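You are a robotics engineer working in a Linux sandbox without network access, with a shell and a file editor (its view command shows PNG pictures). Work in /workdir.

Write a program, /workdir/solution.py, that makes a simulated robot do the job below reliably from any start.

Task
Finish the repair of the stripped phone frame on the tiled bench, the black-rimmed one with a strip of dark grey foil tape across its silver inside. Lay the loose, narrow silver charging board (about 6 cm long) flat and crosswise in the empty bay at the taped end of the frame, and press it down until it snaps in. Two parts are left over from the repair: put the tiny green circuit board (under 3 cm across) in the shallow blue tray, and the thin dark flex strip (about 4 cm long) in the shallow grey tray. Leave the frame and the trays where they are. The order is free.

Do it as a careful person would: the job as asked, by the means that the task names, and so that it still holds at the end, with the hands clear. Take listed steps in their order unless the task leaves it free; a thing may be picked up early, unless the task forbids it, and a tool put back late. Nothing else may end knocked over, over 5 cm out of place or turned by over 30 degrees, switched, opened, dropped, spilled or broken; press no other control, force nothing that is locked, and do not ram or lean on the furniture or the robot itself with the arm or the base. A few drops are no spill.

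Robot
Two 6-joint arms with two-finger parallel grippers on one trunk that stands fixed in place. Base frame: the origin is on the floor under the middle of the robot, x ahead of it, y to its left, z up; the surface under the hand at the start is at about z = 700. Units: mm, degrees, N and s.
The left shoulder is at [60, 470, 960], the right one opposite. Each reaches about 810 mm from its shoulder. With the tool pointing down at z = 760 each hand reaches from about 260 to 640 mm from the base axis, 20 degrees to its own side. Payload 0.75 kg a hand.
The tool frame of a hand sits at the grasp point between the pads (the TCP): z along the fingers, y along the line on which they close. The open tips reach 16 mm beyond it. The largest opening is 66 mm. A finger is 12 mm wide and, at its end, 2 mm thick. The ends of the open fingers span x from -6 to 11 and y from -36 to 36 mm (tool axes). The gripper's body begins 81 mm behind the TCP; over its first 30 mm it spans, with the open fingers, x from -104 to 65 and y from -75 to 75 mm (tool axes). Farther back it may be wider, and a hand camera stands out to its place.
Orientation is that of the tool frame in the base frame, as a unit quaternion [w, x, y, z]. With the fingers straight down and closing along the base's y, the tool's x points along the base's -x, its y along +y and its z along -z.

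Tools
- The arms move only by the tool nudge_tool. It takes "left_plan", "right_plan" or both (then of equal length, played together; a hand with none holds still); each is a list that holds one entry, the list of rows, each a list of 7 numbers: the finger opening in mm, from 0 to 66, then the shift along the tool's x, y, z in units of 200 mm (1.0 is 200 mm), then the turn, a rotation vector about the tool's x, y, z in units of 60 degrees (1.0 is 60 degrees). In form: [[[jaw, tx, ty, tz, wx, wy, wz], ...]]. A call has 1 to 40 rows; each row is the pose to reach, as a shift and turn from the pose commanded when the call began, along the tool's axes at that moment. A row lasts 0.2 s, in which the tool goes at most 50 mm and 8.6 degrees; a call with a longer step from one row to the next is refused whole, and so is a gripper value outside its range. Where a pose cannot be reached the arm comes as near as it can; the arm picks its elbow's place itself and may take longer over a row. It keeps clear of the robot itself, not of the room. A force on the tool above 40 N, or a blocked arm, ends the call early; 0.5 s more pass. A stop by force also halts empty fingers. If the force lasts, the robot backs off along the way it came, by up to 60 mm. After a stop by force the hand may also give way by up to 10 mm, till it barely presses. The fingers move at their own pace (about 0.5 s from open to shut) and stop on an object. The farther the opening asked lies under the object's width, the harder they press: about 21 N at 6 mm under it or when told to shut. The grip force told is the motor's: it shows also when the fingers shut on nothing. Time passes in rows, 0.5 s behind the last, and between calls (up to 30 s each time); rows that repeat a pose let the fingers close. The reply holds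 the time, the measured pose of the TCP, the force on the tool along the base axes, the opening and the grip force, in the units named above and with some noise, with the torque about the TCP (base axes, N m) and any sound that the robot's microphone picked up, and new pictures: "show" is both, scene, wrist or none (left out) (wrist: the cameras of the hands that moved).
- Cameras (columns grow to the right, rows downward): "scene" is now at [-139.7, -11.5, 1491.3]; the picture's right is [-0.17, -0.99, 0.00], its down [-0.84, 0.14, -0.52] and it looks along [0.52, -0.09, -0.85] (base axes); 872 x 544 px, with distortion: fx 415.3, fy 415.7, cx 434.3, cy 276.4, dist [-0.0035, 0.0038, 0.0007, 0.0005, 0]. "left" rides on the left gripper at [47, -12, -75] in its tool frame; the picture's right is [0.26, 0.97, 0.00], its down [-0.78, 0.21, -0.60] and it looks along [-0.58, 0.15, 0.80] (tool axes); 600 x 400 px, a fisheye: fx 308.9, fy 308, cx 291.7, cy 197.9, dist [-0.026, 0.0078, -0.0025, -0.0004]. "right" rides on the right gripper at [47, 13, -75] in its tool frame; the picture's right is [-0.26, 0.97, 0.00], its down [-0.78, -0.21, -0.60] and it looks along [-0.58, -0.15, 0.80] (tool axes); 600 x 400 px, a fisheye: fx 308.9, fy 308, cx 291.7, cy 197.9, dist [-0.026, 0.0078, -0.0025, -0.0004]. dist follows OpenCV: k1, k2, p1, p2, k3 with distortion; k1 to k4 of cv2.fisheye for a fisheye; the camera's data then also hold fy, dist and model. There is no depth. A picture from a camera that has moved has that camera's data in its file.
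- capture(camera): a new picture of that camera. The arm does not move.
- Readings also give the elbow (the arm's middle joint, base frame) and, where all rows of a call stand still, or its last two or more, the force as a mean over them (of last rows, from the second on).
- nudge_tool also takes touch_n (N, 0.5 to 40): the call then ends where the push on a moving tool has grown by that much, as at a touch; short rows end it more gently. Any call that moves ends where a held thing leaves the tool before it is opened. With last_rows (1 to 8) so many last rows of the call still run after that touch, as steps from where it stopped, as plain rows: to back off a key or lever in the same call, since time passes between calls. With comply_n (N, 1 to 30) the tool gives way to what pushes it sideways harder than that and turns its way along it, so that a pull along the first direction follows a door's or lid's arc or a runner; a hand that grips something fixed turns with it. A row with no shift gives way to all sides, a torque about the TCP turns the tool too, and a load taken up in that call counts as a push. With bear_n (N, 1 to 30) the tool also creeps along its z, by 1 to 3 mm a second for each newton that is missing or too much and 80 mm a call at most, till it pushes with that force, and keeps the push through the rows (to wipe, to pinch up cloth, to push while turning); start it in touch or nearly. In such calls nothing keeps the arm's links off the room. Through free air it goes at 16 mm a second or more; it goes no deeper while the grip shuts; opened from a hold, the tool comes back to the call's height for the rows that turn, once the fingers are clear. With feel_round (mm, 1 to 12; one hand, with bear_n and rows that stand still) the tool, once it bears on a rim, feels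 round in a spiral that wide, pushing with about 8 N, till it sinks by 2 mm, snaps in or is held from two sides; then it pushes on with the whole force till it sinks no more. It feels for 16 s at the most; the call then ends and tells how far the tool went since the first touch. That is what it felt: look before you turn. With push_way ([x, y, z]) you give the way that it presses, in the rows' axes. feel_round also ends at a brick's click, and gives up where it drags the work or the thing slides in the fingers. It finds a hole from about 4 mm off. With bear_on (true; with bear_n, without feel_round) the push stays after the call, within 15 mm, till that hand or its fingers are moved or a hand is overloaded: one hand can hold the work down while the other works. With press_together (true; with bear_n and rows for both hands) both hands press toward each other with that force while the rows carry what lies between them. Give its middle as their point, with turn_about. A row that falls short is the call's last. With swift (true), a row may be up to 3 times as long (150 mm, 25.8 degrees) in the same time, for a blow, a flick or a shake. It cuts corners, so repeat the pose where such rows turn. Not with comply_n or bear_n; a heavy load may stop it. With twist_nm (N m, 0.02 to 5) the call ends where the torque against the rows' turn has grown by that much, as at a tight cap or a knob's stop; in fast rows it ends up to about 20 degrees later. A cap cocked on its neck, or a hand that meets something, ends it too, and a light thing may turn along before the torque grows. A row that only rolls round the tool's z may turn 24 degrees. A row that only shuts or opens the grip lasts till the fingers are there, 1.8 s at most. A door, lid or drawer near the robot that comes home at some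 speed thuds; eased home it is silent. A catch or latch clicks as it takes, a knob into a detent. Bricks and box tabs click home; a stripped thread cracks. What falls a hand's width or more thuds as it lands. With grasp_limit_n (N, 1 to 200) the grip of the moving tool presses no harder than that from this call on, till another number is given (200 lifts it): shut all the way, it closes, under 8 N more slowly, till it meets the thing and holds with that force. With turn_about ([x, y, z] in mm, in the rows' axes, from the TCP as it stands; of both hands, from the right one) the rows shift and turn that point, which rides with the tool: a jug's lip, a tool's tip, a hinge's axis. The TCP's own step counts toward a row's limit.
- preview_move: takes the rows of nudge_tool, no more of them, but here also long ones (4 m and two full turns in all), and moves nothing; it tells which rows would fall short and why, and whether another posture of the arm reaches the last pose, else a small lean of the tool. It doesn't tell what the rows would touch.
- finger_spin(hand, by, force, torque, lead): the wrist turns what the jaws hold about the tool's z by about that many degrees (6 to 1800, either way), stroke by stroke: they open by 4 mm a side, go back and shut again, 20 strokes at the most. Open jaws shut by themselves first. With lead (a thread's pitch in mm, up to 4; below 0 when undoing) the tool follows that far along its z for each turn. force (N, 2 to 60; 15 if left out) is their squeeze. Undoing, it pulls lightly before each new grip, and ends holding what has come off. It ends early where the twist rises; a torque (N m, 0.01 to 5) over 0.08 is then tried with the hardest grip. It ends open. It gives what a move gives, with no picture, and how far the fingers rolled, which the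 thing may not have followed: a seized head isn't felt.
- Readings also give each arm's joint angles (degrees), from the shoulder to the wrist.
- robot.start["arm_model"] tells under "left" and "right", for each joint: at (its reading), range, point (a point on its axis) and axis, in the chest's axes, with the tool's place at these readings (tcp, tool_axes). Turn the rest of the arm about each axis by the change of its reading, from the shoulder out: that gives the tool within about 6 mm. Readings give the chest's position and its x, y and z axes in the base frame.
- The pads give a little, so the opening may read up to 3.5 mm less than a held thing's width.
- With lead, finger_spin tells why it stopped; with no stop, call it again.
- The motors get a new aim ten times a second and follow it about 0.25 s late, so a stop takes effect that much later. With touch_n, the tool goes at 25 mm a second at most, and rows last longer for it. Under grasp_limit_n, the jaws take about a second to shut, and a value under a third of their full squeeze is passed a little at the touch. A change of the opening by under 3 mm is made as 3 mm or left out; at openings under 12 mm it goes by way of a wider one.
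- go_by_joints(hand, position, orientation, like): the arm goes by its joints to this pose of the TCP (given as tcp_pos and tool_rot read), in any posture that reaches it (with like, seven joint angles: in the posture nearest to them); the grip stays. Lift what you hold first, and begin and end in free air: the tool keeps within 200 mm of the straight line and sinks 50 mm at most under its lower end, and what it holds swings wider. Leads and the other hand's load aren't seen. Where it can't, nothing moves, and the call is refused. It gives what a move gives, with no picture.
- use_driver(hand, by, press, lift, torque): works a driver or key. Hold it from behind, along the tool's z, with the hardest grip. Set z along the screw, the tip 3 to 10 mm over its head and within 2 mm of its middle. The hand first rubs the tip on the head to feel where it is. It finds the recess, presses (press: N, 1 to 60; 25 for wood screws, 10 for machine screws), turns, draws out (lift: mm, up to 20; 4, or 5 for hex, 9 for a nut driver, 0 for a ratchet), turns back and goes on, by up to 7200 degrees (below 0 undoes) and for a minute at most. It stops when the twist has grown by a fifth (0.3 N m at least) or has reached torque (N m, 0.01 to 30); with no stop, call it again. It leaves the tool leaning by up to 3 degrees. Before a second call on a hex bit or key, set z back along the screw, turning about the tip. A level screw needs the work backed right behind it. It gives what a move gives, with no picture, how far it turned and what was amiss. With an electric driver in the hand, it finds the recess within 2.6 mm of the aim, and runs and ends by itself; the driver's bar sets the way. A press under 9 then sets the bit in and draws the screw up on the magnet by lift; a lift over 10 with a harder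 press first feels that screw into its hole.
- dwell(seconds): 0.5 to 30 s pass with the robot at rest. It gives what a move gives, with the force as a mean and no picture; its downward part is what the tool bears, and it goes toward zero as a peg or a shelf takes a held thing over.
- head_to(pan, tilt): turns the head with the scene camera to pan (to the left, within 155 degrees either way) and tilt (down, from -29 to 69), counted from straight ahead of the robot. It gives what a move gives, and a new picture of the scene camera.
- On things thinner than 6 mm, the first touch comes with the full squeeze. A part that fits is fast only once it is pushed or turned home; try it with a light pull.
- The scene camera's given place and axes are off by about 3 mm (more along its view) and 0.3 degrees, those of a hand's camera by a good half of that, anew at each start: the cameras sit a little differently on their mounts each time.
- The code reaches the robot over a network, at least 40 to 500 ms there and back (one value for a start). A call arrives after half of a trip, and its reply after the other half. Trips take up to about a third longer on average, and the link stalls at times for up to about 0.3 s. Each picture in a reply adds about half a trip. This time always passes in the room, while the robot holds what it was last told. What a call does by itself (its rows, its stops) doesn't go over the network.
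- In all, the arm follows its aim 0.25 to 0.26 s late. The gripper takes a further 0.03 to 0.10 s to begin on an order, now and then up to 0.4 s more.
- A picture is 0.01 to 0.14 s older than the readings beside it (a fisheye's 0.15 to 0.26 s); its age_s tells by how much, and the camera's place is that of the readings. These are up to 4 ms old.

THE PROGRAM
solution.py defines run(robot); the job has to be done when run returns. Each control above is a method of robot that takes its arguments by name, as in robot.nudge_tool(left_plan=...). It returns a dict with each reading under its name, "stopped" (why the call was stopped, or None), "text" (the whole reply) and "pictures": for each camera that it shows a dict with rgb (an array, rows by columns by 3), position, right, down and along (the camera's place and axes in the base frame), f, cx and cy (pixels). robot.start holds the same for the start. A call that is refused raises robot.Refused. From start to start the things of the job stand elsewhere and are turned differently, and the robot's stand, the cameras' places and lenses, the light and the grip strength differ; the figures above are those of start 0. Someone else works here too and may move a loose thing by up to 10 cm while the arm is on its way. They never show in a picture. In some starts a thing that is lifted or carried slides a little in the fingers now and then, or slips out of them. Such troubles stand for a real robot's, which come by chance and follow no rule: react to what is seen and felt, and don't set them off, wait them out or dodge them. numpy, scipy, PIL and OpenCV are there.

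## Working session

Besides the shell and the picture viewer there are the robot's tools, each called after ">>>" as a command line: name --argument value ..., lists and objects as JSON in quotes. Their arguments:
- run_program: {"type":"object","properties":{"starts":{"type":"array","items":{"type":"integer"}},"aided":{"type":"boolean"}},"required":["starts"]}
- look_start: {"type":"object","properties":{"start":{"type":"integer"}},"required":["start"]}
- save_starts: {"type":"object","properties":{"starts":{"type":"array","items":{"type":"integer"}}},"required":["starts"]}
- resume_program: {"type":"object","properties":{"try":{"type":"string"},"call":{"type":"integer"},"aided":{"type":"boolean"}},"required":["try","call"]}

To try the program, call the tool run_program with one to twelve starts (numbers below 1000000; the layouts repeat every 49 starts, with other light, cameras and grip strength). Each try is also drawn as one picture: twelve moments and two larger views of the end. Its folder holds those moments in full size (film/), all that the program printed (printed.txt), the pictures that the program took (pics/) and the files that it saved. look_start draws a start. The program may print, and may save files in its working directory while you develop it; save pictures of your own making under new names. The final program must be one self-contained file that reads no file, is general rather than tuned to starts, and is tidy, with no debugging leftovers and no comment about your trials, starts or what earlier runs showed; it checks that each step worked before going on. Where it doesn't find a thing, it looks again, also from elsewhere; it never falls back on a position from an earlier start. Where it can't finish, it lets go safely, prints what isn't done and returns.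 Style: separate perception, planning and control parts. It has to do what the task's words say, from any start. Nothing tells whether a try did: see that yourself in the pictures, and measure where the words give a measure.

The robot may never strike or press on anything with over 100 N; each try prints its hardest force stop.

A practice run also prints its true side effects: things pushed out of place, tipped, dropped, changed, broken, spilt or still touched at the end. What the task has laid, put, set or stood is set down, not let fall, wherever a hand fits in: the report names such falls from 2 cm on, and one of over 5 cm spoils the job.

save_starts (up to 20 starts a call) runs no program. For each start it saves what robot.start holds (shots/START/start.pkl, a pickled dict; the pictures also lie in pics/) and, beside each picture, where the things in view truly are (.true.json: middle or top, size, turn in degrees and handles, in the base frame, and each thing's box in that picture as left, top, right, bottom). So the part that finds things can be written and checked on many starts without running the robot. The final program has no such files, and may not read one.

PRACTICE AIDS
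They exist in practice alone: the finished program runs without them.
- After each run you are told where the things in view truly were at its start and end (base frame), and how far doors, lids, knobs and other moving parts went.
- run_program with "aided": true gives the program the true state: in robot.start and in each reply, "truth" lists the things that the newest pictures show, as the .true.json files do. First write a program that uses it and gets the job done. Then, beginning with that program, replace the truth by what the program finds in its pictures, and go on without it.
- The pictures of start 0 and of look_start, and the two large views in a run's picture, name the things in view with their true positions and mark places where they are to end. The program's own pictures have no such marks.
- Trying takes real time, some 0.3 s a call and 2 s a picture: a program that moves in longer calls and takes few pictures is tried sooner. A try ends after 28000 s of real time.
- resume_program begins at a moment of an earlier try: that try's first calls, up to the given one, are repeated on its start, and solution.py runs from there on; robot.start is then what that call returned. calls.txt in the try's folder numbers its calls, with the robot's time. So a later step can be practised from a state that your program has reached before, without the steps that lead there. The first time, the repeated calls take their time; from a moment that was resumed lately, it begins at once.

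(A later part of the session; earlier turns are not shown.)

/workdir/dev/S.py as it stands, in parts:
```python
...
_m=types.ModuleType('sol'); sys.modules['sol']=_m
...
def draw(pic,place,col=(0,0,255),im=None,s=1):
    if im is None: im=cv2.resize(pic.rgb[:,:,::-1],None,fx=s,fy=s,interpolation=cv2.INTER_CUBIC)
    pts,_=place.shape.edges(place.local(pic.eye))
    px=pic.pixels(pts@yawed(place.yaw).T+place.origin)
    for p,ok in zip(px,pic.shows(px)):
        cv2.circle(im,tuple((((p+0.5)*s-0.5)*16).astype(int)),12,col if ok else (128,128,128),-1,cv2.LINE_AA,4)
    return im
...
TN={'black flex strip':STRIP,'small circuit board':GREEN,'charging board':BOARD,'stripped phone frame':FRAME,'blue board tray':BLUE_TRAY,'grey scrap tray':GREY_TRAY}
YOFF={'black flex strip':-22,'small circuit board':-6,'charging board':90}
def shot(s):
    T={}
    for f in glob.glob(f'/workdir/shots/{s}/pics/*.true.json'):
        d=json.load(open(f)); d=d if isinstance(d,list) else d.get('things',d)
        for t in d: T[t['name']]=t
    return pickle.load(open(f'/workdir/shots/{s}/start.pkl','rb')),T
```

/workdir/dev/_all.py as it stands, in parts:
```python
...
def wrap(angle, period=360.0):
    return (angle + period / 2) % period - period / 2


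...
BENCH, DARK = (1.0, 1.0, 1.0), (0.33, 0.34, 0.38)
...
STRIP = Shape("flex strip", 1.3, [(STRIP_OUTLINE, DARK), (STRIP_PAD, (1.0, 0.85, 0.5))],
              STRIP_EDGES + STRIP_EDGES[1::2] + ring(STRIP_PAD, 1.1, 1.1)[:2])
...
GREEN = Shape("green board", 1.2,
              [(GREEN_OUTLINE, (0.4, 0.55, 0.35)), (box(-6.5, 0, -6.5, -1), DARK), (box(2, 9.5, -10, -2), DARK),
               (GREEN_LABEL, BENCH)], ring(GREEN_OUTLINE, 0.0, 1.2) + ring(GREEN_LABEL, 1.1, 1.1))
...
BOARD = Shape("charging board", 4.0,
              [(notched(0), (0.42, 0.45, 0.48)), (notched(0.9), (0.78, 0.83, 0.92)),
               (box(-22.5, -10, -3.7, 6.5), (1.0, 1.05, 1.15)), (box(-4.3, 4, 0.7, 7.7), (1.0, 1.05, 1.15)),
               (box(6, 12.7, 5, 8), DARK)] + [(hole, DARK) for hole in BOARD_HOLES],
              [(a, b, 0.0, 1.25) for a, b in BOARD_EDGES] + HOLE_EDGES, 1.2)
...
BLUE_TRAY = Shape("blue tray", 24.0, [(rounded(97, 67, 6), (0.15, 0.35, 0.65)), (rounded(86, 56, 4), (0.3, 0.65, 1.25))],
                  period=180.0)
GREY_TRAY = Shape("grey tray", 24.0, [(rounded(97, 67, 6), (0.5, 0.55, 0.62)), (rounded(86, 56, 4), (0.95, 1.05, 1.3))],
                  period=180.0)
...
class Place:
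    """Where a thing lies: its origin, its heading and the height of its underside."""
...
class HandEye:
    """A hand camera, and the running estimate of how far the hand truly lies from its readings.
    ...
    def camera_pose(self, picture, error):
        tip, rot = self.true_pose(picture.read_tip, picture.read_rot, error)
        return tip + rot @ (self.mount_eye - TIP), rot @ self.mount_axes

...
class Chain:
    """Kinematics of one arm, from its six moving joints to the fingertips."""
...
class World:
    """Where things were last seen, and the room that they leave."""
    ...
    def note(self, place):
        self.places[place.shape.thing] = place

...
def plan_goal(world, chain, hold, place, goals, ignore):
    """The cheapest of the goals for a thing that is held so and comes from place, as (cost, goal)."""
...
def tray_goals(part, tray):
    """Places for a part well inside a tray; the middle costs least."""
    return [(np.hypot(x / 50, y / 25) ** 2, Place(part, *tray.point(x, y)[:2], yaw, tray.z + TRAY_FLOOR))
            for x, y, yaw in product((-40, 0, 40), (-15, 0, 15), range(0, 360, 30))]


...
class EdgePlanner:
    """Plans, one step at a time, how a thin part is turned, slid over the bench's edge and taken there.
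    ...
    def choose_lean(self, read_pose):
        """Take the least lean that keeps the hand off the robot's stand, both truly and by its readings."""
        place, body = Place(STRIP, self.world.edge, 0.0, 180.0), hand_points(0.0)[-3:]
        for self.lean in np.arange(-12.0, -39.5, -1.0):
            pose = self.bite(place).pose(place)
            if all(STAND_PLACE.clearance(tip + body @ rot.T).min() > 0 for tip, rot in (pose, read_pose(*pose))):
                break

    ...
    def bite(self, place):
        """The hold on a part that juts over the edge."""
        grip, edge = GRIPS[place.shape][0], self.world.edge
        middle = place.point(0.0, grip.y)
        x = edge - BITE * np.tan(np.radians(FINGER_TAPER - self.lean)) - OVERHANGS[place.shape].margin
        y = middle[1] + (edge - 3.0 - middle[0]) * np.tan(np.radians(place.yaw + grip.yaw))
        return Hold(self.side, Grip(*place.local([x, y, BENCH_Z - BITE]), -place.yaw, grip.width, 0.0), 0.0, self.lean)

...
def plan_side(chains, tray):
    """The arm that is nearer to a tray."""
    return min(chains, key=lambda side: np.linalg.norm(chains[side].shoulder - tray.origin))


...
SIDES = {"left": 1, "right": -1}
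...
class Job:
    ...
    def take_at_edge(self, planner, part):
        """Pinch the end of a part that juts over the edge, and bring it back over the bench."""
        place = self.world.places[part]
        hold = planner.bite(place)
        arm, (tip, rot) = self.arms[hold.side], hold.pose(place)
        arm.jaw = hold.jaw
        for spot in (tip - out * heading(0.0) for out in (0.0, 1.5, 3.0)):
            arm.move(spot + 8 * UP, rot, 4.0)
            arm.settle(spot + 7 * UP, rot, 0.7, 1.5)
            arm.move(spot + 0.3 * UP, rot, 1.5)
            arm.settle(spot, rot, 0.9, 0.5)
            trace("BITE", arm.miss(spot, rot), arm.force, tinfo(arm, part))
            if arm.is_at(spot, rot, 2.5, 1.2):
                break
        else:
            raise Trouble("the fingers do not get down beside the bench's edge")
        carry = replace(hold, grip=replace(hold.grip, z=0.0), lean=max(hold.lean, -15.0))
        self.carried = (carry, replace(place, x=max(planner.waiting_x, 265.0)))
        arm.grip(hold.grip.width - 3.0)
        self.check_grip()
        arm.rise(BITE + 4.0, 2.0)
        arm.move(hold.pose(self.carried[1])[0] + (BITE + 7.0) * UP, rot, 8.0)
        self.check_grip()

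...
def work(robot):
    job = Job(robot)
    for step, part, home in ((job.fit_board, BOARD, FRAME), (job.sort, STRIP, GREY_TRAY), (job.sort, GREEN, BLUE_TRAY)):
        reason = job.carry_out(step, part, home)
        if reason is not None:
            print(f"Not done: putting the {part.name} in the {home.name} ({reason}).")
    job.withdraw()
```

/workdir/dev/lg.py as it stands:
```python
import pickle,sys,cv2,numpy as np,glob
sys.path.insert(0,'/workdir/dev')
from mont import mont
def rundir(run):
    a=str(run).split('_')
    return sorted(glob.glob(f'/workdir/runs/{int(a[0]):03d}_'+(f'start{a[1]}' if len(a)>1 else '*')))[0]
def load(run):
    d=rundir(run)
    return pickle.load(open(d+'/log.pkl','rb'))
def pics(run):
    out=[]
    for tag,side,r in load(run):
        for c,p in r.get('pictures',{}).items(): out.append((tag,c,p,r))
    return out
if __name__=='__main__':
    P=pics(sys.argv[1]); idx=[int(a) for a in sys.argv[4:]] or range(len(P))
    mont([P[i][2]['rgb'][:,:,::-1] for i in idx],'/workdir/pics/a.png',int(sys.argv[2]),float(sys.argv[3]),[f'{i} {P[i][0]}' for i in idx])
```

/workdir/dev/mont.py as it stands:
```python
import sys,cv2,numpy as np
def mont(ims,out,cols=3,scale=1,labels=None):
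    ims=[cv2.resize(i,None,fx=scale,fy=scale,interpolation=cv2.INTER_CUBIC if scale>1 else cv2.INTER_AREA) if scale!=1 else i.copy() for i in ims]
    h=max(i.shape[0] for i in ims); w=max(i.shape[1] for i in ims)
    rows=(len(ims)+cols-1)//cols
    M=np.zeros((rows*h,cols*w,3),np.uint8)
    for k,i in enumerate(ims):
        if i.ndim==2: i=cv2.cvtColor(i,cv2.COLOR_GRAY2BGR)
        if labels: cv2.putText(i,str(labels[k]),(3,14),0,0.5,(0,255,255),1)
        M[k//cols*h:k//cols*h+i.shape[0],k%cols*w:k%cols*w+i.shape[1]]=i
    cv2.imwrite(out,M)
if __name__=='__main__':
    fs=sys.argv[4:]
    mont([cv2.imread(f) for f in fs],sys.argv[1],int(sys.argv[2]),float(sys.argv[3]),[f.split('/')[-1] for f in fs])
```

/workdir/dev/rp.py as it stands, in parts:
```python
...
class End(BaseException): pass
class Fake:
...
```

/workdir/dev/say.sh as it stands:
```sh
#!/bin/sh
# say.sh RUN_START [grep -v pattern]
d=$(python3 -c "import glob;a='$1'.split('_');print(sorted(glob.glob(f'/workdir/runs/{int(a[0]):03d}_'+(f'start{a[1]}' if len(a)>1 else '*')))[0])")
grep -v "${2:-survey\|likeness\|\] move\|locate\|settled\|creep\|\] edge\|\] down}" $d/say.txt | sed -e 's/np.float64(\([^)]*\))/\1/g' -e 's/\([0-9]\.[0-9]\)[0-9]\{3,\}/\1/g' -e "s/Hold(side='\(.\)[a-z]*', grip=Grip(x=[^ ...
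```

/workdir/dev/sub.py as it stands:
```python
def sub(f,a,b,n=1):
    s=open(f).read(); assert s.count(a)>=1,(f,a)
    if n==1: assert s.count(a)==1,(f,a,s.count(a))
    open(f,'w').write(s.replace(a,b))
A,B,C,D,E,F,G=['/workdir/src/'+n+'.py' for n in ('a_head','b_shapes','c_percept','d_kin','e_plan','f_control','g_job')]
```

```bash
cd /workdir/dev; cat t11.py | head -30; ls ../shots | tr '\n' ' '
```

```text
from S import *
import time
for s in range(20):
    st,T=shot(s)
    W=World(); t=time.time()
    for n,sh in TN.items():
        if n in T: W.note(Place(sh,*T[n]['centre'][:2],T[n]['yaw']+YOFF.get(n,0)))
    W.edge=T['empty red can']['centre'][0]-376 if 'empty red can' in T else 240
    ch={k:Chain(k,st) for k in SIDES}
    goals=[(0.0,bay_place(W.places[FRAME]))]; out=''
    for k in range(3):
        c,h,g=plan_transfer(W,ch,W.places[BOARD],goals,(FRAME,)); relay=False; c0=c
        if c>2*RELAY_COST:
            d=plan_transfer(W,ch,W.places[BOARD],relay_goals(W,ch,BOARD,goals,(FRAME,)),(FRAME,))
            if relay:=d[0]+RELAY_COST<c: c,h,g=d
        out+=f' | {c0:.1f} {c:.1f} {h and (h.side,h.grip.yaw,h.flip,h.lean)}'
        if not relay: break
        W.note(g); out+=f'->({g.x:.0f},{g.y:.0f},{g.yaw:.0f})'
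    print(s,W.edge,out,'%.1fs'%(time.time()-t))
0 1 10 11 12 13 14 15 16 17 18 19 2 3 4 5 6 7 8 9 
```

```bash
cd /workdir/dev; cat > t14.py <<'E'
from S import *
for s in range(20):
    st,T=shot(s)
    W=World()
    for n,sh in TN.items():
        if n in T: W.note(Place(sh,*T[n]['centre'][:2],T[n]['yaw']+YOFF.get(n,0)))
    W.edge=W.places[BOARD].x-130
    ch={k:Chain(k,st) for k in SIDES}; out=''
    for part,tray in ((STRIP,GREY_TRAY),(GREEN,BLUE_TRAY)):
        P=EdgePlanner(W,ch,plan_side(ch,W.places[tray]),tray); P.choose_lean(lambda t,r:(t,r))
        place=Place(part,W.edge+7,W.places[part].y,180.); hold=P.bite(place)
        out+=f' | {P.lean:.0f} tray({W.places[tray].x:.0f},{W.places[tray].y:.0f})'
        for lean in (hold.lean,-39.,max(hold.lean,-15.)):
            c,g=plan_goal(W,ch[P.side],replace(hold,grip=replace(hold.grip,z=0.),lean=lean),place,tray_goals(part,W.places[tray]),(part,))
            out+=f' {c:.1f}@{g and round(wrap(g.yaw-180))}'
    print(s,W.edge,out)
E
python3 t14.py
```

```text
0 340.0  | -12 tray(589,-258) 2.5@-90 1.9@-120 2.5@-90 | -12 tray(494,214) 1.4@0 2.3@-150 1.4@0
1 240.0  | -12 tray(479,-368) 0.8@0 1.6@-60 0.8@0 | -12 tray(500,170) 1.7@60 2.0@90 1.7@60
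2 240.0  | -12 tray(461,-349) 0.8@0 3.2@30 0.8@0 | -12 tray(479,150) 1.8@30 2.7@60 1.8@30
3 240.0  | -12 tray(412,-234) 0.8@0 2.4@0 0.8@0 | -12 tray(500,270) 1.2@0 1.8@90 1.2@0
4 290.0  | -12 tray(534,-223) 1.9@-60 1.8@-90 1.9@-60 | -12 tray(541,210) 1.9@90 2.2@90 1.9@90
5 240.0  | -12 tray(489,-319) 0.9@0 1.4@-90 0.9@0 | -12 tray(500,120) 2.1@120 2.2@90 2.1@120
6 240.0  | -12 tray(471,-375) 0.8@0 3.4@0 0.8@0 | -12 tray(500,170) 1.7@60 2.0@90 1.7@60
7 240.0  | -12 tray(432,-257) 0.8@0 3.0@0 0.8@0 | -12 tray(478,253) 1.0@0 1.4@90 1.0@0
8 240.0  | -12 tray(487,-215) 1.3@0 2.0@-60 1.3@0 | -12 tray(496,256) 1.2@0 1.8@-180 1.2@0
9 240.0  | -12 tray(438,-385) 0.7@0 1.7@0 0.7@0 | -12 tray(480,112) 1.9@90 2.1@-180 1.9@90
10 240.0  | -12 tray(489,-168) 1.8@-30 1.6@-90 1.8@-30 | -12 tray(467,216) 1.1@0 1.4@90 1.1@0
11 290.0  | -12 tray(539,-307) 1.5@0 1.7@-90 1.5@0 | -12 tray(511,247) 1.4@0 1.9@90 1.4@0
12 290.0  | -12 tray(484,-334) 0.9@0 1.4@-90 0.9@0 | -12 tray(550,120) 4.0@-180 2.6@-180 4.0@-180
13 240.0  | -12 tray(453,-323) 0.8@0 3.4@30 0.8@0 | -12 tray(440,230) 0.9@0 2.2@30 0.9@0
14 190.0  | -38 tray(425,-277) 1.9@0 2.1@0 0.8@0 | -38 tray(453,138) 2.0@90 2.0@90 1.6@30
15 240.0  | -12 tray(436,-359) 0.7@0 1.7@0 0.7@0 | -12 tray(474,194) 1.3@0 1.9@90 1.3@0
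16 290.0  | -12 tray(519,-283) 1.3@0 2.5@-60 1.3@0 | -12 tray(536,229) 1.8@60 1.9@-180 1.8@60
17 240.0  | -12 tray(451,-376) 0.7@0 2.0@0 0.7@0 | -12 tray(499,102) 2.4@90 2.3@90 2.4@90
18 240.0  | -12 tray(474,-348) 0.8@0 3.1@0 0.8@0 | -12 tray(463,188) 1.2@0 3.8@30 1.2@0
19 190.0  | -38 tray(455,-350) 2.1@0 2.3@0 0.8@0 | -38 tray(419,192) 3.0@0 3.4@0 0.9@0
```

```bash
cd /workdir/dev; python3 - <<'E'
from sub import *
sub(G,'''        carry = replace(hold, grip=replace(hold.grip, z=0.0), lean=max(hold.lean, -15.0))
        self.carried = (carry, replace(place, x=max(planner.waiting_x, 265.0)))
''','''        self.carried = (replace(hold, grip=replace(hold.grip, z=0.0)), replace(place, x=max(planner.waiting_x, 265.0)))
''')
E
./say.sh 41_14 "\] move\|creep\|\] edge \|survey\|\] press \|lower\|settled\|pinch" | awk -F'[][]' '$2>=5 && $2<=102' | cut -c1-150
```

```text
[6] inspect [-133.43 -43.66 -1.5 ] 68.24
[6] PLAN 7.87 False r g90.0 w8.2, flip=0.0, lean=20) charging board(418.0,-27.7,291.8)
[9] likeness charging board [(0.44, 321, 87, 357), (0.36, 321, 87, 175), (0.35, 397, 79, 86), (0.35, 212, 106, 175)]
[9] locate 0 charging board(321.0,82.7,355.9) seen 1.0 matched 0.87 [-5.9 -2.83 -2.53] [0.21 0.54 0.6 ]
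[9] saw charging board(321.0,82.7,355.9) err(1.0,2.7,-4)
[12] likeness charging board [(0.57, 321, 82, 357), (0.41, 322, 82, 175), (0.28, 308, 83, 178), (0.2, 334, 81, 357)]
[12] locate 0 charging board(321.2,82.3,355.9) seen 1.0 matched 0.81 [-6.55 -2.63 -2.4 ] [0.14 0.35 0.39]
[12] saw charging board(321.2,82.3,355.9) err(1.2,2.3,-4)
[14] likeness charging board [(0.53, 321, 81, 357), (0.36, 321, 81, 175), (0.0, 314, 75, 0), (0.0, 314, 75, 0)]
[14] locate 0 charging board(321.3,82.2,356.0) seen 0.86 matched 0.79 [-6.5 -2.63 -2.4 ] [0.12 0.33 0.31]
[14] saw charging board(321.3,82.2,356.0) err(1.3,2.2,-4)
[15] down [ 0.62 -0.45 0. ] [ 0.13 -0.24 -0.1 ] [2.7 4.15 1.08]
[20] grip 7.6 14.7 T(320.0,79.0,702.0,y0,t0)
[21] grip 7.6 14.2 T(321.0,78.0,714.0,y0,t0)
[22] track (array([ 0.28, 0.56, 0.52, -1.31, 0.84, 0.51]), 0.8, 0.7)
[25] grip 7.6 14.8 T(419.0,-28.0,730.0,y-65,t1)
[25] track (array([-0.11, 0.21, 0.02, -0.9 , -0.24, -0.6 ]), 0.8, 0.7)
[25] likeness phone frame [(0.43, 432, -25, 11), (0.41, 358, -39, 191), (0.33, 446, 15, 285), (0.32, 392, -35, 199)]
[25] locate 0 phone frame(357.4,-49.4,197.9) seen 0.53 matched 0.42 [-2.93 -2.84 -1.49] [0.7 1.11 1.08]
[25] TROUBLE Lost('the phone frame is not where it was')
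[28] grip 7.6 14.5 T(321.0,81.0,717.0,y0,t1)
[29] set down [ 0.93 2.8 -0.37] [-2.9 -4.98 4.02] T(321.0,83.0,702.0,y0,t0)
[36] likeness phone frame [(0.7, 356, -51, 196), (0.54, 344, -183, 153), (0.48, 326, -59, 16), (0.44, 428, -29, 16)]
[36] locate 0 phone frame(353.8,-48.3,196.0) seen 0.98 matched 0.88 [-2.6 -2.05 -0.51] [0.37 0.32 0.22]
[36] found phone frame(353.8,-48.3,196.0) ['err(-0.2,2.7,-5)', 'err(-0.2,2.7,-5)']
[40] likeness charging board [(0.53, 321, 98, 7), (0.41, 439, 8, 117), (0.39, 306, -32, 27), (0.38, 237, 91, 189)]
[40] locate 0 charging board(327.2,101.4,6.9) seen 1.0 matched 0.84 [-4.53 2.05 -4.53] [1.77 1.46 1.06]
[43] likeness charging board [(0.56, 326, 96, 7), (0.4, 403, 106, 93), (0.4, 403, 113, 274), (0.39, 248, 79, 7)]
[43] locate 0 charging board(326.2,95.5,6.9) seen 1.0 matched 0.81 [-2.31 1.57 -3.96] [0.93 0.83 0.81]
[43] found charging board(326.2,95.5,6.9) ['err(5.2,12.5,6)', 'err(5.2,12.5,6)']
[43] inspect [-145.72 -49.46 -1.5 ] 80.92
[46] PLAN 10.47 False r g90.0 w8.2, flip=0.0, lean=25) charging board(413.9,-30.9,286.0)
[51] likeness charging board [(0.51, 322, 88, 357), (0.38, 397, 79, 86), (0.35, 216, 102, 175), (0.35, 394, 44, 86)]
[51] locate 0 charging board(322.6,85.4,356.4) seen 1.0 matched 0.83 [-6.96 -2.23 -2.71] [0.19 0.48 0.54]
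[51] saw charging board(322.6,85.4,356.4) err(1.6,2.4,-5)
[54] likeness charging board [(0.56, 324, 83, 357), (0.37, 324, 83, 178), (0.28, 310, 84, 178), (0.2, 311, 82, 343)]
[54] locate 0 charging board(323.4,84.7,356.5) seen 1.0 matched 0.76 [-6.83 -1.79 -2.67] [0.15 0.37 0.43]
[54] saw charging board(323.4,84.7,356.5) err(2.4,1.7,-5)
[56] likeness charging board [(0.55, 323, 84, 357), (0.36, 323, 84, 178), (0.0, 316, 78, 0), (0.0, 316, 78, 0)]
[56] locate 0 charging board(323.3,84.5,356.5) seen 1.0 matched 0.74 [-6.71 -1.73 -2.58] [0.11 0.3 0.31]
[56] saw charging board(323.3,84.5,356.5) err(2.3,1.5,-5)
[61] likeness charging board [(0.54, 323, 83, 357), (0.34, 318, 83, 178), (0.0, 316, 77, 0), (0.0, 316, 77, 0)]
[61] locate 0 charging board(323.5,84.7,356.4) seen 0.94 matched 0.76 [-6.59 -1.72 -2.46] [0.11 0.26 0.26]
[61] saw charging board(323.5,84.7,356.4) err(2.5,1.7,-5)
[62] down [-0.48 0.52 2.06] [ 0.2 -0.02 0.03] [-2.05 -3.66 3.2 ]
[67] grip 2.3 0.1 T(319.0,83.0,702.0,y-1,t0)
[67] TROUBLE Trouble('the fingers do not hold the charging board')
[75] likeness charging board [(0.58, 322, 97, 0), (0.45, 197, 94, 216), (0.43, 441, 53, 178), (0.43, 392, -26, 110)]
[75] locate 0 charging board(323.5,97.7,-1.6) seen 1.0 matched 0.83 [-4.75 1.88 -5.36] [1.65 1.3 0.98]
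[78] likeness charging board [(0.58, 322, 96, 357), (0.5, 201, 85, 216), (0.4, 445, 49, 357), (0.4, 403, 93, 86)]
[78] locate 0 charging board(322.2,94.5,358.7) seen 1.0 matched 0.83 [-3.18 1.14 -4.63] [0.94 0.93 0.74]
[78] found charging board(322.2,94.5,358.7) ['err(3.2,11.5,-0)', 'err(3.2,11.5,-0)']
[78] inspect [-145.89 -53.61 -1.5 ] 72.68
[78] PLAN 8.92 False r g90.0 w8.2, flip=0.0, lean=25) charging board(413.9,-30.9,286.0)
[84] likeness charging board [(0.56, 320, 86, 353), (0.44, 222, 82, 357), (0.42, 238, 81, 357), (0.41, 283, 76, 350)]
[84] locate 0 charging board(320.4,85.6,354.9) seen 1.0 matched 0.87 [-6.87 -1.96 -2.59] [0.17 0.35 0.38]
[84] saw charging board(320.4,85.6,354.9) err(1.4,2.6,-4)
[87] likeness charging board [(0.53, 321, 85, 353), (0.37, 321, 84, 175), (0.28, 307, 86, 175), (0.2, 308, 83, 343)]
[87] locate 0 charging board(321.3,85.1,355.0) seen 1.0 matched 0.83 [-6.86 -2.06 -2.68] [0.14 0.32 0.37]
[87] saw charging board(321.3,85.1,355.0) err(2.3,2.1,-4)
[89] likeness charging board [(0.52, 321, 84, 353), (0.37, 316, 84, 175), (0.0, 314, 78, 0), (0.0, 314, 78, 0)]
[89] locate 0 charging board(321.5,84.9,355.1) seen 1.0 matched 0.67 [-6.7 -1.89 -2.71] [0.12 0.29 0.31]
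[89] saw charging board(321.5,84.9,355.1) err(2.5,1.9,-4)
[91] likeness charging board [(0.51, 321, 84, 357), (0.36, 321, 84, 175), (0.0, 314, 78, 0), (0.0, 314, 78, 0)]
[91] locate 0 charging board(321.5,85.0,355.0) seen 0.91 matched 0.8 [-6.72 -1.87 -2.63] [0.11 0.25 0.25]
[91] saw charging board(321.5,85.0,355.0) err(2.5,2.0,-4)
[92] down [ 0.19 -0.24 -0.07] [0.1 0.03 0.05] [-0.56 -1.65 3.39]
[97] grip 7.6 16.1 T(320.0,84.0,702.0,y-1,t0)
[98] grip 7.6 15.3 T(320.0,84.0,715.0,y-1,t0)
[99] track (array([ 0.24, 0.35, 0.23, -1.21, 0.29, 0.42]), 0.8, 0.6)
[102] grip 7.6 16.1 T(417.0,-31.0,732.0,y-70,t2)
[102] track (array([-0.07, 0.07, 0.06, -1.88, -0.24, -0.41]), 0.8, 0.6)
[102] likeness phone frame [(0.58, 428, -26, 8), (0.57, 352, -38, 191), (0.41, 454, -146, 64), (0.38, 386, -32, 191)]
[102] locate 0 phone frame(354.2,-39.6,195.3) seen 0.51 matched 0.5 [-4.58 -2.47 -2.62] [0.42 0.7 0.68]
[102] TROUBLE Lost('the phone frame is not where it was')
```

```bash
cd /workdir/dev; cat rp.py | head -40; cat lg.py; python3 - <<'E'
from S import *
L=load('41_14')
ims=[L[i-1][2]['pictures']['right']['rgb'][:,:,::-1] for i in (25,102)]
cv2.imwrite('/tmp/a.png',np.hstack(ims))
E
```

```text
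# replay a logged run through the current sources (only valid while the calls stay the same)
from S import *
import S
class End(BaseException): pass
class Fake:
    class Refused(Exception): pass
    def __init__(s,run): s.L=load(run); s.start=s.L[0][2]; s.i=0
    def __getattr__(s,n):
        def g(**kw):
            s.i+=1
            if s.i>=len(s.L) or s.L[s.i][0]!=n: raise End(s.i,n)
            return s.L[s.i][2]
        return g
for n in ('tr','tinfo','terr'): setattr(S._m,n,lambda *a:'')
if __name__=='__main__':
    R=Fake(sys.argv[1]); keep=HandEye.keep
    def k2(self,picture,fit):
        keep(self,picture,fit)
        print(R.i+1,self.side,'err',self.error,'sd',np.sqrt(np.diag(self.covariance))[2:],'m %.2f'%fit.matched,end=' ')
        self.last=picture
        print()
    HandEye.keep=k2
    loc=HandEye.locate
    def l2(self,picture,known,radius,free,ground=BENCH):
        p=loc(self,picture,known,radius,free,ground)
        if p is not None and len(p.shape.spots):
            C=self.covariance; self.covariance=np.diag(np.square([1,1,8,8,8,1.])); q,f=self.fit(picture,p,(3,2,1.5,1.5)); self.covariance=C
            print('      free',p.shape.name[:6],f.values[2:5],'sd',np.sqrt(np.diag(f.covariance))[2:5],'m %.2f'%f.matched)
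        return p
    HandEye.locate=l2
    try:
        job=Job(R); job.overview(); job.carry_out(job.fit_board,BOARD,FRAME)
    except End as e: print('end',e)
import pickle,sys,cv2,numpy as np,glob
sys.path.insert(0,'/workdir/dev')
from mont import mont
def rundir(run):
    a=str(run).split('_')
    return sorted(glob.glob(f'/workdir/runs/{int(a[0]):03d}_'+(f'start{a[1]}' if len(a)>1 else '*')))[0]
def load(run):
    d=rundir(run)
    return pickle.load(open(d+'/log.pkl','rb'))
def pics(run):
    out=[]
    for tag,side,r in load(run):
        for c,p in r.get('pictures',{}).items(): out.append((tag,c,p,r))
    return out
if __name__=='__main__':
    P=pics(sys.argv[1]); idx=[int(a) for a in sys.argv[4:]] or range(len(P))
    mont([P[i][2]['rgb'][:,:,::-1] for i in idx],'/workdir/pics/a.png',int(sys.argv[2]),float(sys.argv[3]),[f'{i} {P[i][0]}' for i in idx])
```

View /tmp/a.png

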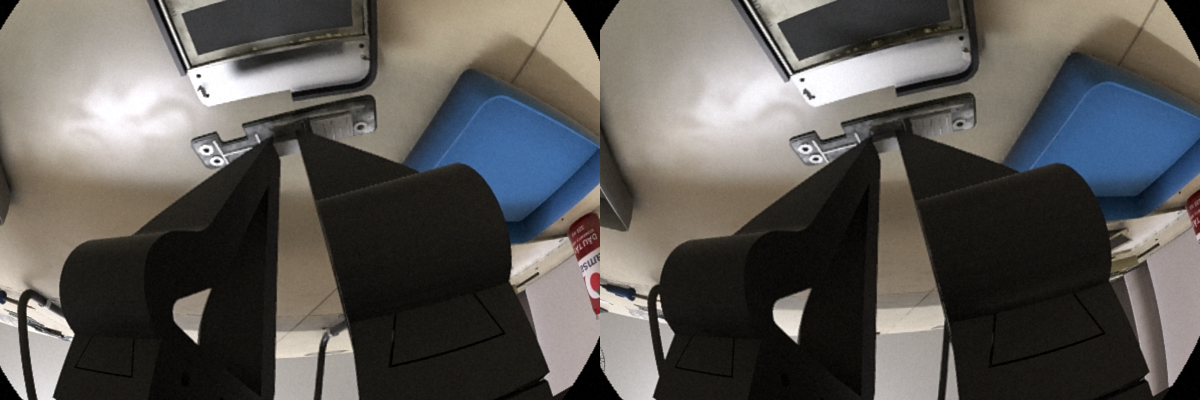

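```bash
cd /workdir/dev; cat > t15.py <<'E'
# replay to a call and draw all frame fits
from rp import *
run,calls=sys.argv[1],[int(a) for a in sys.argv[2:]]
R=Fake(run); ims=[]
fit0=HandEye.fit; fits=[]
def f2(self,picture,guess,reaches,slack=(8.,8.,6.)):
    p,f=fit0(self,picture,guess,reaches,slack); fits.append((guess,p,f,reaches)); return p,f
HandEye.fit=f2
loc=HandEye.locate
def l2(self,picture,known,radius,free,ground=BENCH):
    fits.clear(); p=loc(self,picture,known,radius,free,ground)
    if R.i+1 in calls:
        for g,q,f,re in fits: print(R.i+1,'from %.0f %.0f %.0f'%(g.x,g.y,g.yaw),re[:2],'-> %.1f %.1f %.1f'%(q.x,q.y,q.yaw),f.values[2:6],'seen %.2f m %.2f'%(f.seen,f.matched))
        g,q,f,_=max(fits,key=lambda o:o[2].matched*min(o[2].seen,.7))
        pic=copy(picture); pic.eye,pic.axes=self.camera_pose(pic,f.values[:6])
        im=draw(pic,q,s=3); ims.append(im)
        if R.i+1==calls[-1]: raise End()
    return p
HandEye.locate=l2
try:
    S._m.work(R)
except End as e: print('end',e)
cv2.imwrite('/tmp/a.png',np.vstack([im[:420,350:1300] for im in ims]))
E
git -C /workdir status >/dev/null 2>&1; python3 t15.py 41_14 25 102
```

```text
25 from 358 -39 191 (6, 4) -> 362.1 -40.7 195.4 [-2.77 -3.21 -1.68 -0.72] seen 0.60 m 0.31
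25 from 360 -51 202 (6, 4) -> 356.8 -49.3 200.0 [-5.55 -2.05 -1.86  0.9 ] seen 0.53 m 0.22
25 from 358 -39 191 (9, 6) -> 357.7 -37.8 188.9 [-3.16 -2.96 -2.34  0.75] seen 0.58 m 0.14
25 from 360 -51 202 (9, 6) -> 355.2 -51.0 200.9 [-7.52 -3.39 -2.34  0.63] seen 0.49 m 0.17
25 from 358 -39 191 (12, 9) -> 355.3 -41.1 188.5 [-9.75 -3.93 -2.33  0.53] seen 0.58 m 0.14
25 from 360 -51 202 (12, 9) -> 357.4 -49.4 197.9 [-2.93 -2.84 -1.49  1.23] seen 0.53 m 0.42
102 from 352 -38 191 (6, 4) -> 352.9 -39.3 193.8 [-5.45 -2.86 -1.79 -0.37] seen 0.51 m 0.27
102 from 386 -32 191 (6, 4) -> 388.1 -30.4 192.3 [-6.03 -0.95 -1.52 -0.12] seen 0.44 m 0.29
102 from 354 -48 196 (6, 4) -> 357.8 -47.0 194.5 [-1.74 -2.43 -3.17  0.1 ] seen 0.57 m 0.26
102 from 352 -38 191 (9, 6) -> 354.2 -39.6 195.3 [-4.58 -2.47 -2.62 -0.53] seen 0.51 m 0.50
102 from 386 -32 191 (9, 6) -> 390.5 -31.1 193.9 [-3.87 -2.86 -3.03 -0.29] seen 0.46 m 0.32
102 from 354 -48 196 (9, 6) -> 355.1 -47.5 195.3 [-5.73 -3.86 -3.1   0.06] seen 0.54 m 0.35
102 from 352 -38 191 (12, 9) -> 354.0 -39.8 195.4 [-4.79 -2.71 -2.33 -0.55] seen 0.51 m 0.47
102 from 386 -32 191 (12, 9) -> 393.7 -32.3 194.0 [ 0.13 -3.32 -2.44 -0.34] seen 0.43 m 0.43
102 from 354 -48 196 (12, 9) -> 352.2 -44.7 194.2 [-8.98 -1.75 -3.03  0.35] seen 0.51 m 0.36
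end 
```

View /tmp/a.png

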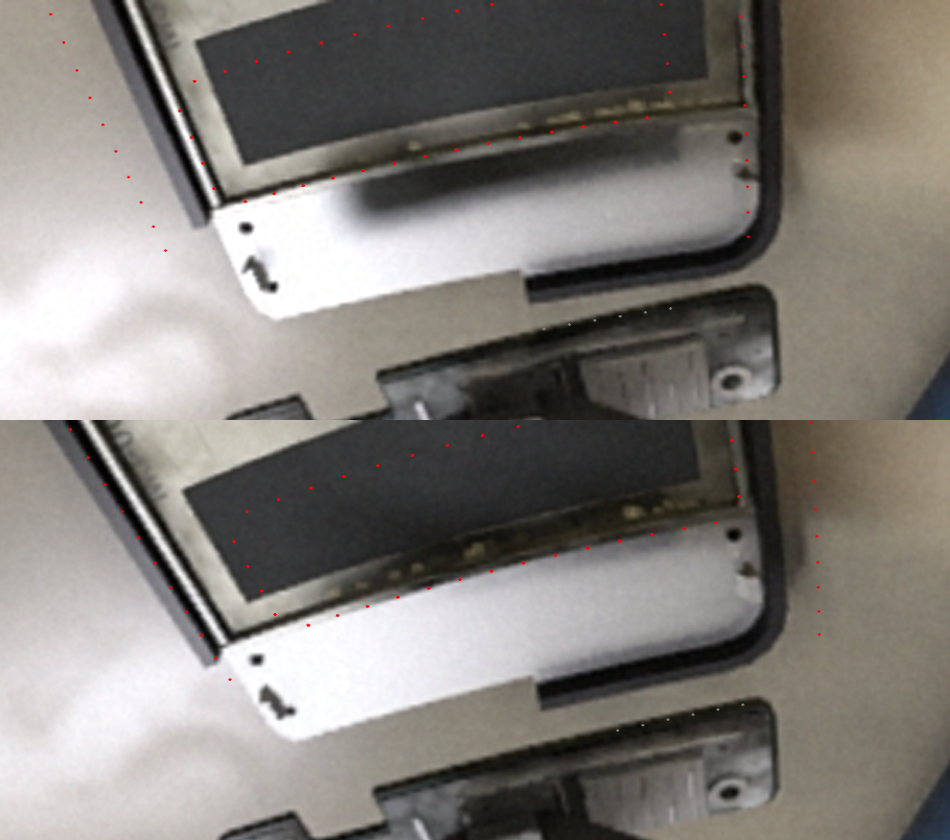

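```bash
cd /workdir; ls; wc -l src/*; cat build.sh; cat dev/main.py
```

```text
__pycache__
build.sh
dev
pics
runs
shots
solution.py
src
src_v1
src_v2
start0
tab.py
   58 src/a_head.py
  178 src/b_shapes.py
  462 src/c_percept.py
  116 src/d_kin.py
  398 src/e_plan.py
  197 src/f_control.py
  494 src/g_job.py
 1903 total
#!/bin/sh
cd /workdir; cat src/[a-g]_*.py dev/dbg.py $1 > solution.py; python3 -m py_compile solution.py
def run(robot):
    robot=Spy(robot)
    try: work(robot)
    finally: dump()
```

```bash
cd /workdir; cat src/a_head.py src/b_shapes.py
```

```text
"""Finish the phone repair: snap the charging board into the frame and sort the two left-over parts.

Units are mm, degrees and N. Places are in the base frame, with the bench as a level plane.
The file has five parts: geometry, shapes, perception, planning and control; the job comes last.
"""
from contextlib import suppress
from copy import copy
from dataclasses import dataclass, replace
from itertools import product

import cv2
import numpy as np
from scipy.ndimage import correlate1d, map_coordinates
from scipy.spatial.transform import Rotation

BENCH_Z = 700.0
TIP = np.array([3.8, 0.0, 16.0])   # middle between the fingers' ends, in the tool frame
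TIP_HALF = 4.9                     # half the length of a finger's end along the tool's x
UP = np.array([0.0, 0.0, 1.0])


# ------------------------------------------------------------------ geometry

def turn(vector):
    """Rotation matrix of a rotation vector in degrees."""
    return cv2.Rodrigues(np.radians(np.asarray(vector, float)))[0]


def turn_vector(rot):
    return Rotation.from_matrix(rot).as_rotvec(degrees=True)


def yawed(angle):
    return turn([0.0, 0.0, angle])


def yaw_of(rot):
    return np.degrees(np.arctan2(rot[1, 0], rot[0, 0]))


def heading(angle):
    return yawed(angle)[:, 0]


def wrap(angle, period=360.0):
    return (angle + period / 2) % period - period / 2


def hand_rotation(yaw, lean=0.0):
    """Fingers down, closing across the heading yaw; lean tips them forward along that heading."""
    return yawed(yaw) @ turn([0.0, -lean, 0.0]) @ np.diag([-1.0, 1.0, -1.0])


def tip_drop(lean):
    """How far the lowest corner of a leaning finger lies under the middle of its end."""
    return TIP_HALF * abs(np.sin(np.radians(lean)))


# ------------------------------------------------------------------ shapes

class Shape:
    """What a thing looks like from above, in its own frame.

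    paint lists polygons with their colours as shares of the bench's colour, the outline first.
    edges lists straight edges as (start, end, foot, top), each with the darker side on its left:
    an upright wall that shows its foot to a camera on its bright side and its top to any other.
    """

    def __init__(self, name, height, paint, edges=(), spacing=1.0, period=360.0, thing=None):
        self.name, self.height, self.paint, self.period = name, height, paint, period
        self.thing = thing or self   # the thing the right way up, if this is another side of it
        self.outline = np.array(paint[0][0], float)
        self.radius = np.linalg.norm(self.outline, axis=1).max()
        rows = []
        for start, end, foot, top in edges:
            start, end = np.array(start, float), np.array(end, float)
            length = np.linalg.norm(end - start)
            count = max(1, round(length / spacing))
            for part in (np.arange(count) + 0.8) / (count + 0.6):
                rows.append([*(start + part * (end - start)), *((end - start) / length), foot, top])
        rows = np.array(rows).reshape(-1, 6)
        self.spots, self.ways, self.foot, self.top = rows[:, :2], rows[:, 2:4], rows[:, 4], rows[:, 5]

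    def corners(self):
        return np.array([(x, y, z) for x, y in self.outline for z in (0.0, self.height)])

    def drawing(self, yaw, step, half, ground):
        """The thing turned by yaw on a plain ground, and the cells that it covers."""
        size = 2 * half + 1
        colours, cover = np.full((4 * size, 4 * size, 3), ground, np.float32), np.zeros((4 * size, 4 * size), np.float32)
        for corners, colour in self.paint:
            cells = 4 * (np.array(corners) @ yawed(yaw)[:2, :2].T / step + half) + 1.5
            cv2.fillPoly(colours, [np.round(16 * cells).astype(np.int32)], colour, shift=4)
            cv2.fillPoly(cover, [np.round(16 * cells).astype(np.int32)], 1.0, shift=4)
        return [cv2.resize(image, (size, size), interpolation=cv2.INTER_AREA) for image in (colours, cover)]

    def edges(self, eye):
        """Points on the edges as an eye in the thing's frame sees them, and their directions."""
        to_eye = eye[:2] - self.spots
        outside = to_eye[:, 0] * self.ways[:, 1] - to_eye[:, 1] * self.ways[:, 0] > 0
        points = np.column_stack([self.spots, np.where(outside, self.foot, self.top)])
        return points, np.column_stack([self.ways, np.zeros(len(points))])


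def ring(corners, foot, top):
    """The edges of a dark polygon whose corners run anticlockwise."""
    return [(a, b, foot, top) for a, b in zip(corners, corners[1:] + corners[:1])]


def box(x0, x1, y0, y1):
    return [(x0, y0), (x1, y0), (x1, y1), (x0, y1)]


def disc(x, y, radius):
    return [(x + radius * np.cos(angle), y + radius * np.sin(angle)) for angle in np.arange(6) * np.pi / 3]


def rounded(half_x, half_y, cut):
    x, y = half_x - cut, half_y - cut
    return [(-x, -half_y), (x, -half_y), (half_x, -y), (half_x, y), (x, half_y), (-x, half_y), (-half_x, y), (-half_x, -y)]


def mirrored(corners):
    return [(x, -y) for x, y in corners[::-1]]


def notched(inset):
    """The charging board's outline, drawn so far inside its edge."""
    corners = rounded(31.1 - inset, 8.05 - inset, 1.8)
    notch = [(11.5 - inset, inset - 8.05), (11.5 - inset, inset - 2.6), (20 + inset, inset - 2.6), (20 + inset, inset - 8.05)]
    return corners[:1] + notch + corners[1:]


BENCH, DARK = (1.0, 1.0, 1.0), (0.33, 0.34, 0.38)
STRIP_OUTLINE = [(-21.56, -3.16), (18.26, -3.0), (20.15, 2.36), (-17.64, 3.2)]
STRIP_PAD = [(-18.4, -0.1), (-13.7, 1.9), (-12.6, -1.1), (-17.2, -3.0)]
STRIP_EDGES, STRIP_BACK_EDGES = ring(STRIP_OUTLINE, 0.0, 1.3), ring(mirrored(STRIP_OUTLINE), 0.0, 1.3)
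GREEN_LABEL = box(-6.6, -3.0, 2.6, 5.5)[::-1]
GREEN_OUTLINE = [(-14.61, 1.89), (-14.42, -4.93), (-8.87, -4.36), (-7.63, -9.61), (1.27, -12.67),
                 (12.34, -12.76), (12.34, 4.94), (8.93, 10.2), (-10.28, 9.47)]
BOARD_HOLES = [disc(-25.0, 3.0, 1.1), disc(24.9, 3.05, 1.1), disc(25.8, -3.4, 1.1)]
BOARD_EDGES = [((-28, -8.1), (11.6, -8.1)), ((11.6, -8.1), (11.6, -2.8)), ((11.6, -2.8), (20.2, -2.8)),
               ((20.2, -2.8), (20.2, -8.1)), ((20.2, -8.1), (28, -8.1)), ((31.05, -5.5), (31.05, 5.5)),
               ((28, 8.1), (6, 8.1)), ((-6, 8.1), (-28, 8.1)), ((-31.05, 5.5), (-31.05, -5.5))]
PLATE_EDGES = [((10.3, -7.3), (-27, -7.3)), ((10.7, -2.5), (10.7, -6.5)), ((20.2, -2), (11.6, -2)), ((27.5, -7.25), (22, -7.25)),
               ((30, 4.5), (30, -4.5)), ((14, 7.2), (27.5, 7.2)), ((-27, 7.2), (-6, 7.2)), ((-30.2, -4.5), (-30.2, 4.5))]
HOLE_EDGES = [edge for hole in BOARD_HOLES for edge in ring(hole, 2.5, 2.5)]
TAPE = box(-47.0, -29.0, -28.0, 28.0)
RIM_EDGES = [((-68, -36.2), (68, -36.2)), ((75.2, -28), (75.2, 28)), ((68, 36.2), (-52, 36.2)), ((-75.2, -5), (-75.2, -28))]

STRIP = Shape("flex strip", 1.3, [(STRIP_OUTLINE, DARK), (STRIP_PAD, (1.0, 0.85, 0.5))],
              STRIP_EDGES + STRIP_EDGES[1::2] + ring(STRIP_PAD, 1.1, 1.1)[:2])
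STRIP_BACK = Shape(STRIP.name, 1.3, [(mirrored(STRIP_OUTLINE), DARK)], STRIP_BACK_EDGES + STRIP_BACK_EDGES[1::2], thing=STRIP)
STRIP_ON_EDGE = Shape(STRIP.name, 5.8, [(box(-20, 20, -1.5, 1.5), DARK)], ring(box(-19.3, 19.3, -0.5, 0.5), 0.0, 5.8),
                      period=180.0, thing=STRIP)
GREEN = Shape("green board", 1.2,
              [(GREEN_OUTLINE, (0.4, 0.55, 0.35)), (box(-6.5, 0, -6.5, -1), DARK), (box(2, 9.5, -10, -2), DARK),
               (GREEN_LABEL, BENCH)], ring(GREEN_OUTLINE, 0.0, 1.2) + ring(GREEN_LABEL, 1.1, 1.1))
GREEN_BACK = Shape(GREEN.name, 1.2, [(mirrored(GREEN_OUTLINE), (0.4, 0.55, 0.35))], ring(mirrored(GREEN_OUTLINE), 0.0, 1.2), thing=GREEN)
BOARD = Shape("charging board", 4.0,
              [(notched(0), (0.42, 0.45, 0.48)), (notched(0.9), (0.78, 0.83, 0.92)),
               (box(-22.5, -10, -3.7, 6.5), (1.0, 1.05, 1.15)), (box(-4.3, 4, 0.7, 7.7), (1.0, 1.05, 1.15)),
               (box(6, 12.7, 5, 8), DARK)] + [(hole, DARK) for hole in BOARD_HOLES],
              [(a, b, 0.0, 1.25) for a, b in BOARD_EDGES] + HOLE_EDGES, 1.2)
BOARD_FACE = Shape("charging board's face", 4.0, BOARD.paint, [(a, b, 1.1, 1.1) for a, b in PLATE_EDGES] + 2 * HOLE_EDGES, 1.2)
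FRAME = Shape("phone frame", 4.6,
              [(rounded(75.2, 36.2, 4), DARK), (rounded(72.5, 33.5, 3), (0.95, 1.05, 1.1)),
               (box(-75.2, -52, -2, 36.2), (1.0, 1.05, 1.1)), (TAPE, DARK), (box(28, 72, -33, 33), (0.7, 0.77, 0.8))],
              ring(TAPE, 1.45, 1.45) * 2 + [(a, b, 0.0, 4.6) for a, b in RIM_EDGES], 4.0)
BLUE_TRAY = Shape("blue tray", 24.0, [(rounded(97, 67, 6), (0.15, 0.35, 0.65)), (rounded(86, 56, 4), (0.3, 0.65, 1.25))],
                  period=180.0)
GREY_TRAY = Shape("grey tray", 24.0, [(rounded(97, 67, 6), (0.5, 0.55, 0.62)), (rounded(86, 56, 4), (0.95, 1.05, 1.3))],
                  period=180.0)
CAN = Shape("can, with a margin", 144.0, [(rounded(42, 42, 18), (0.8, 0.2, 0.2))])
STAND = Shape("robot's stand, with a margin", 142.0, [(box(-500, 184, -900, 900), DARK)])
LOOKS = {STRIP: (STRIP, STRIP_BACK, STRIP_ON_EDGE), GREEN: (GREEN, GREEN_BACK)}


class Fingers:
    """The outline of both fingertips at one opening, in the tool frame."""

    def __init__(self, gap):
        self.gap = gap

    def edges(self, eye):
        points, ways = [], []
        for side in (1, -1):
            y = self.gap / 2
            lines = [((8.7, y, 16), (-1.1, y, 16)), ((11.7, y + 8.4, 1), (8.7, y + 2.1, 16))]
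            if abs(side * y - eye[1]) > 8:
                lines.append(((-1.1, y, 16), (-6.3, y + 1.4, 1)))
            for start, end in np.array(lines) * [1, side, 1]:
                points.append(start + np.linspace(0.12, 0.88, 10)[:, None] * (end - start))
                ways.append(np.tile(side * (end - start) / np.linalg.norm(end - start), (10, 1)))
        return np.vstack(points), np.vstack(ways)

    def solids(self):
        """Corners of convex bodies that cover the fingers."""
        y = self.gap / 2
        blade = [(8.7, y, 16), (-1.1, y, 16), (8.7, y + 2.1, 16), (-1.1, y + 2.1, 16),
                 (19, y + 23, -34), (19, y + 2, -34), (-18.5, y + 4, -34), (-18.5, y + 23, -34)]
        root = [(x, y + out, z) for x in (-30, 21) for out in (2, 33) for z in (-36, -70)]
        return [np.array(body, float) * [1, side, 1] for body in (blade, root) for side in (1, -1)]


@dataclass
class Place:
    """Where a thing lies: its origin, its heading and the height of its underside."""
    shape: Shape
    x: float
    y: float
    yaw: float
    z: float = BENCH_Z

    @property
    def origin(self):
        return np.array([self.x, self.y, self.z])

    def point(self, x=0.0, y=0.0, z=0.0):
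        return self.origin + yawed(self.yaw) @ [x, y, z]

    def local(self, points):
        return (np.asarray(points, float) - self.origin) @ yawed(self.yaw)

    def clearance(self, points):
        """Level distance from points to the thing's bounding box; negative inside it."""
        low, high = self.shape.outline.min(0), self.shape.outline.max(0)
        local = self.local(points)[..., :2]
        over = np.maximum(low - local, local - high)
        return np.linalg.norm(np.maximum(over, 0), axis=-1) + np.minimum(over.max(-1), 0)


def distance(place, other):
    return np.hypot(place.x - other.x, place.y - other.y)
```

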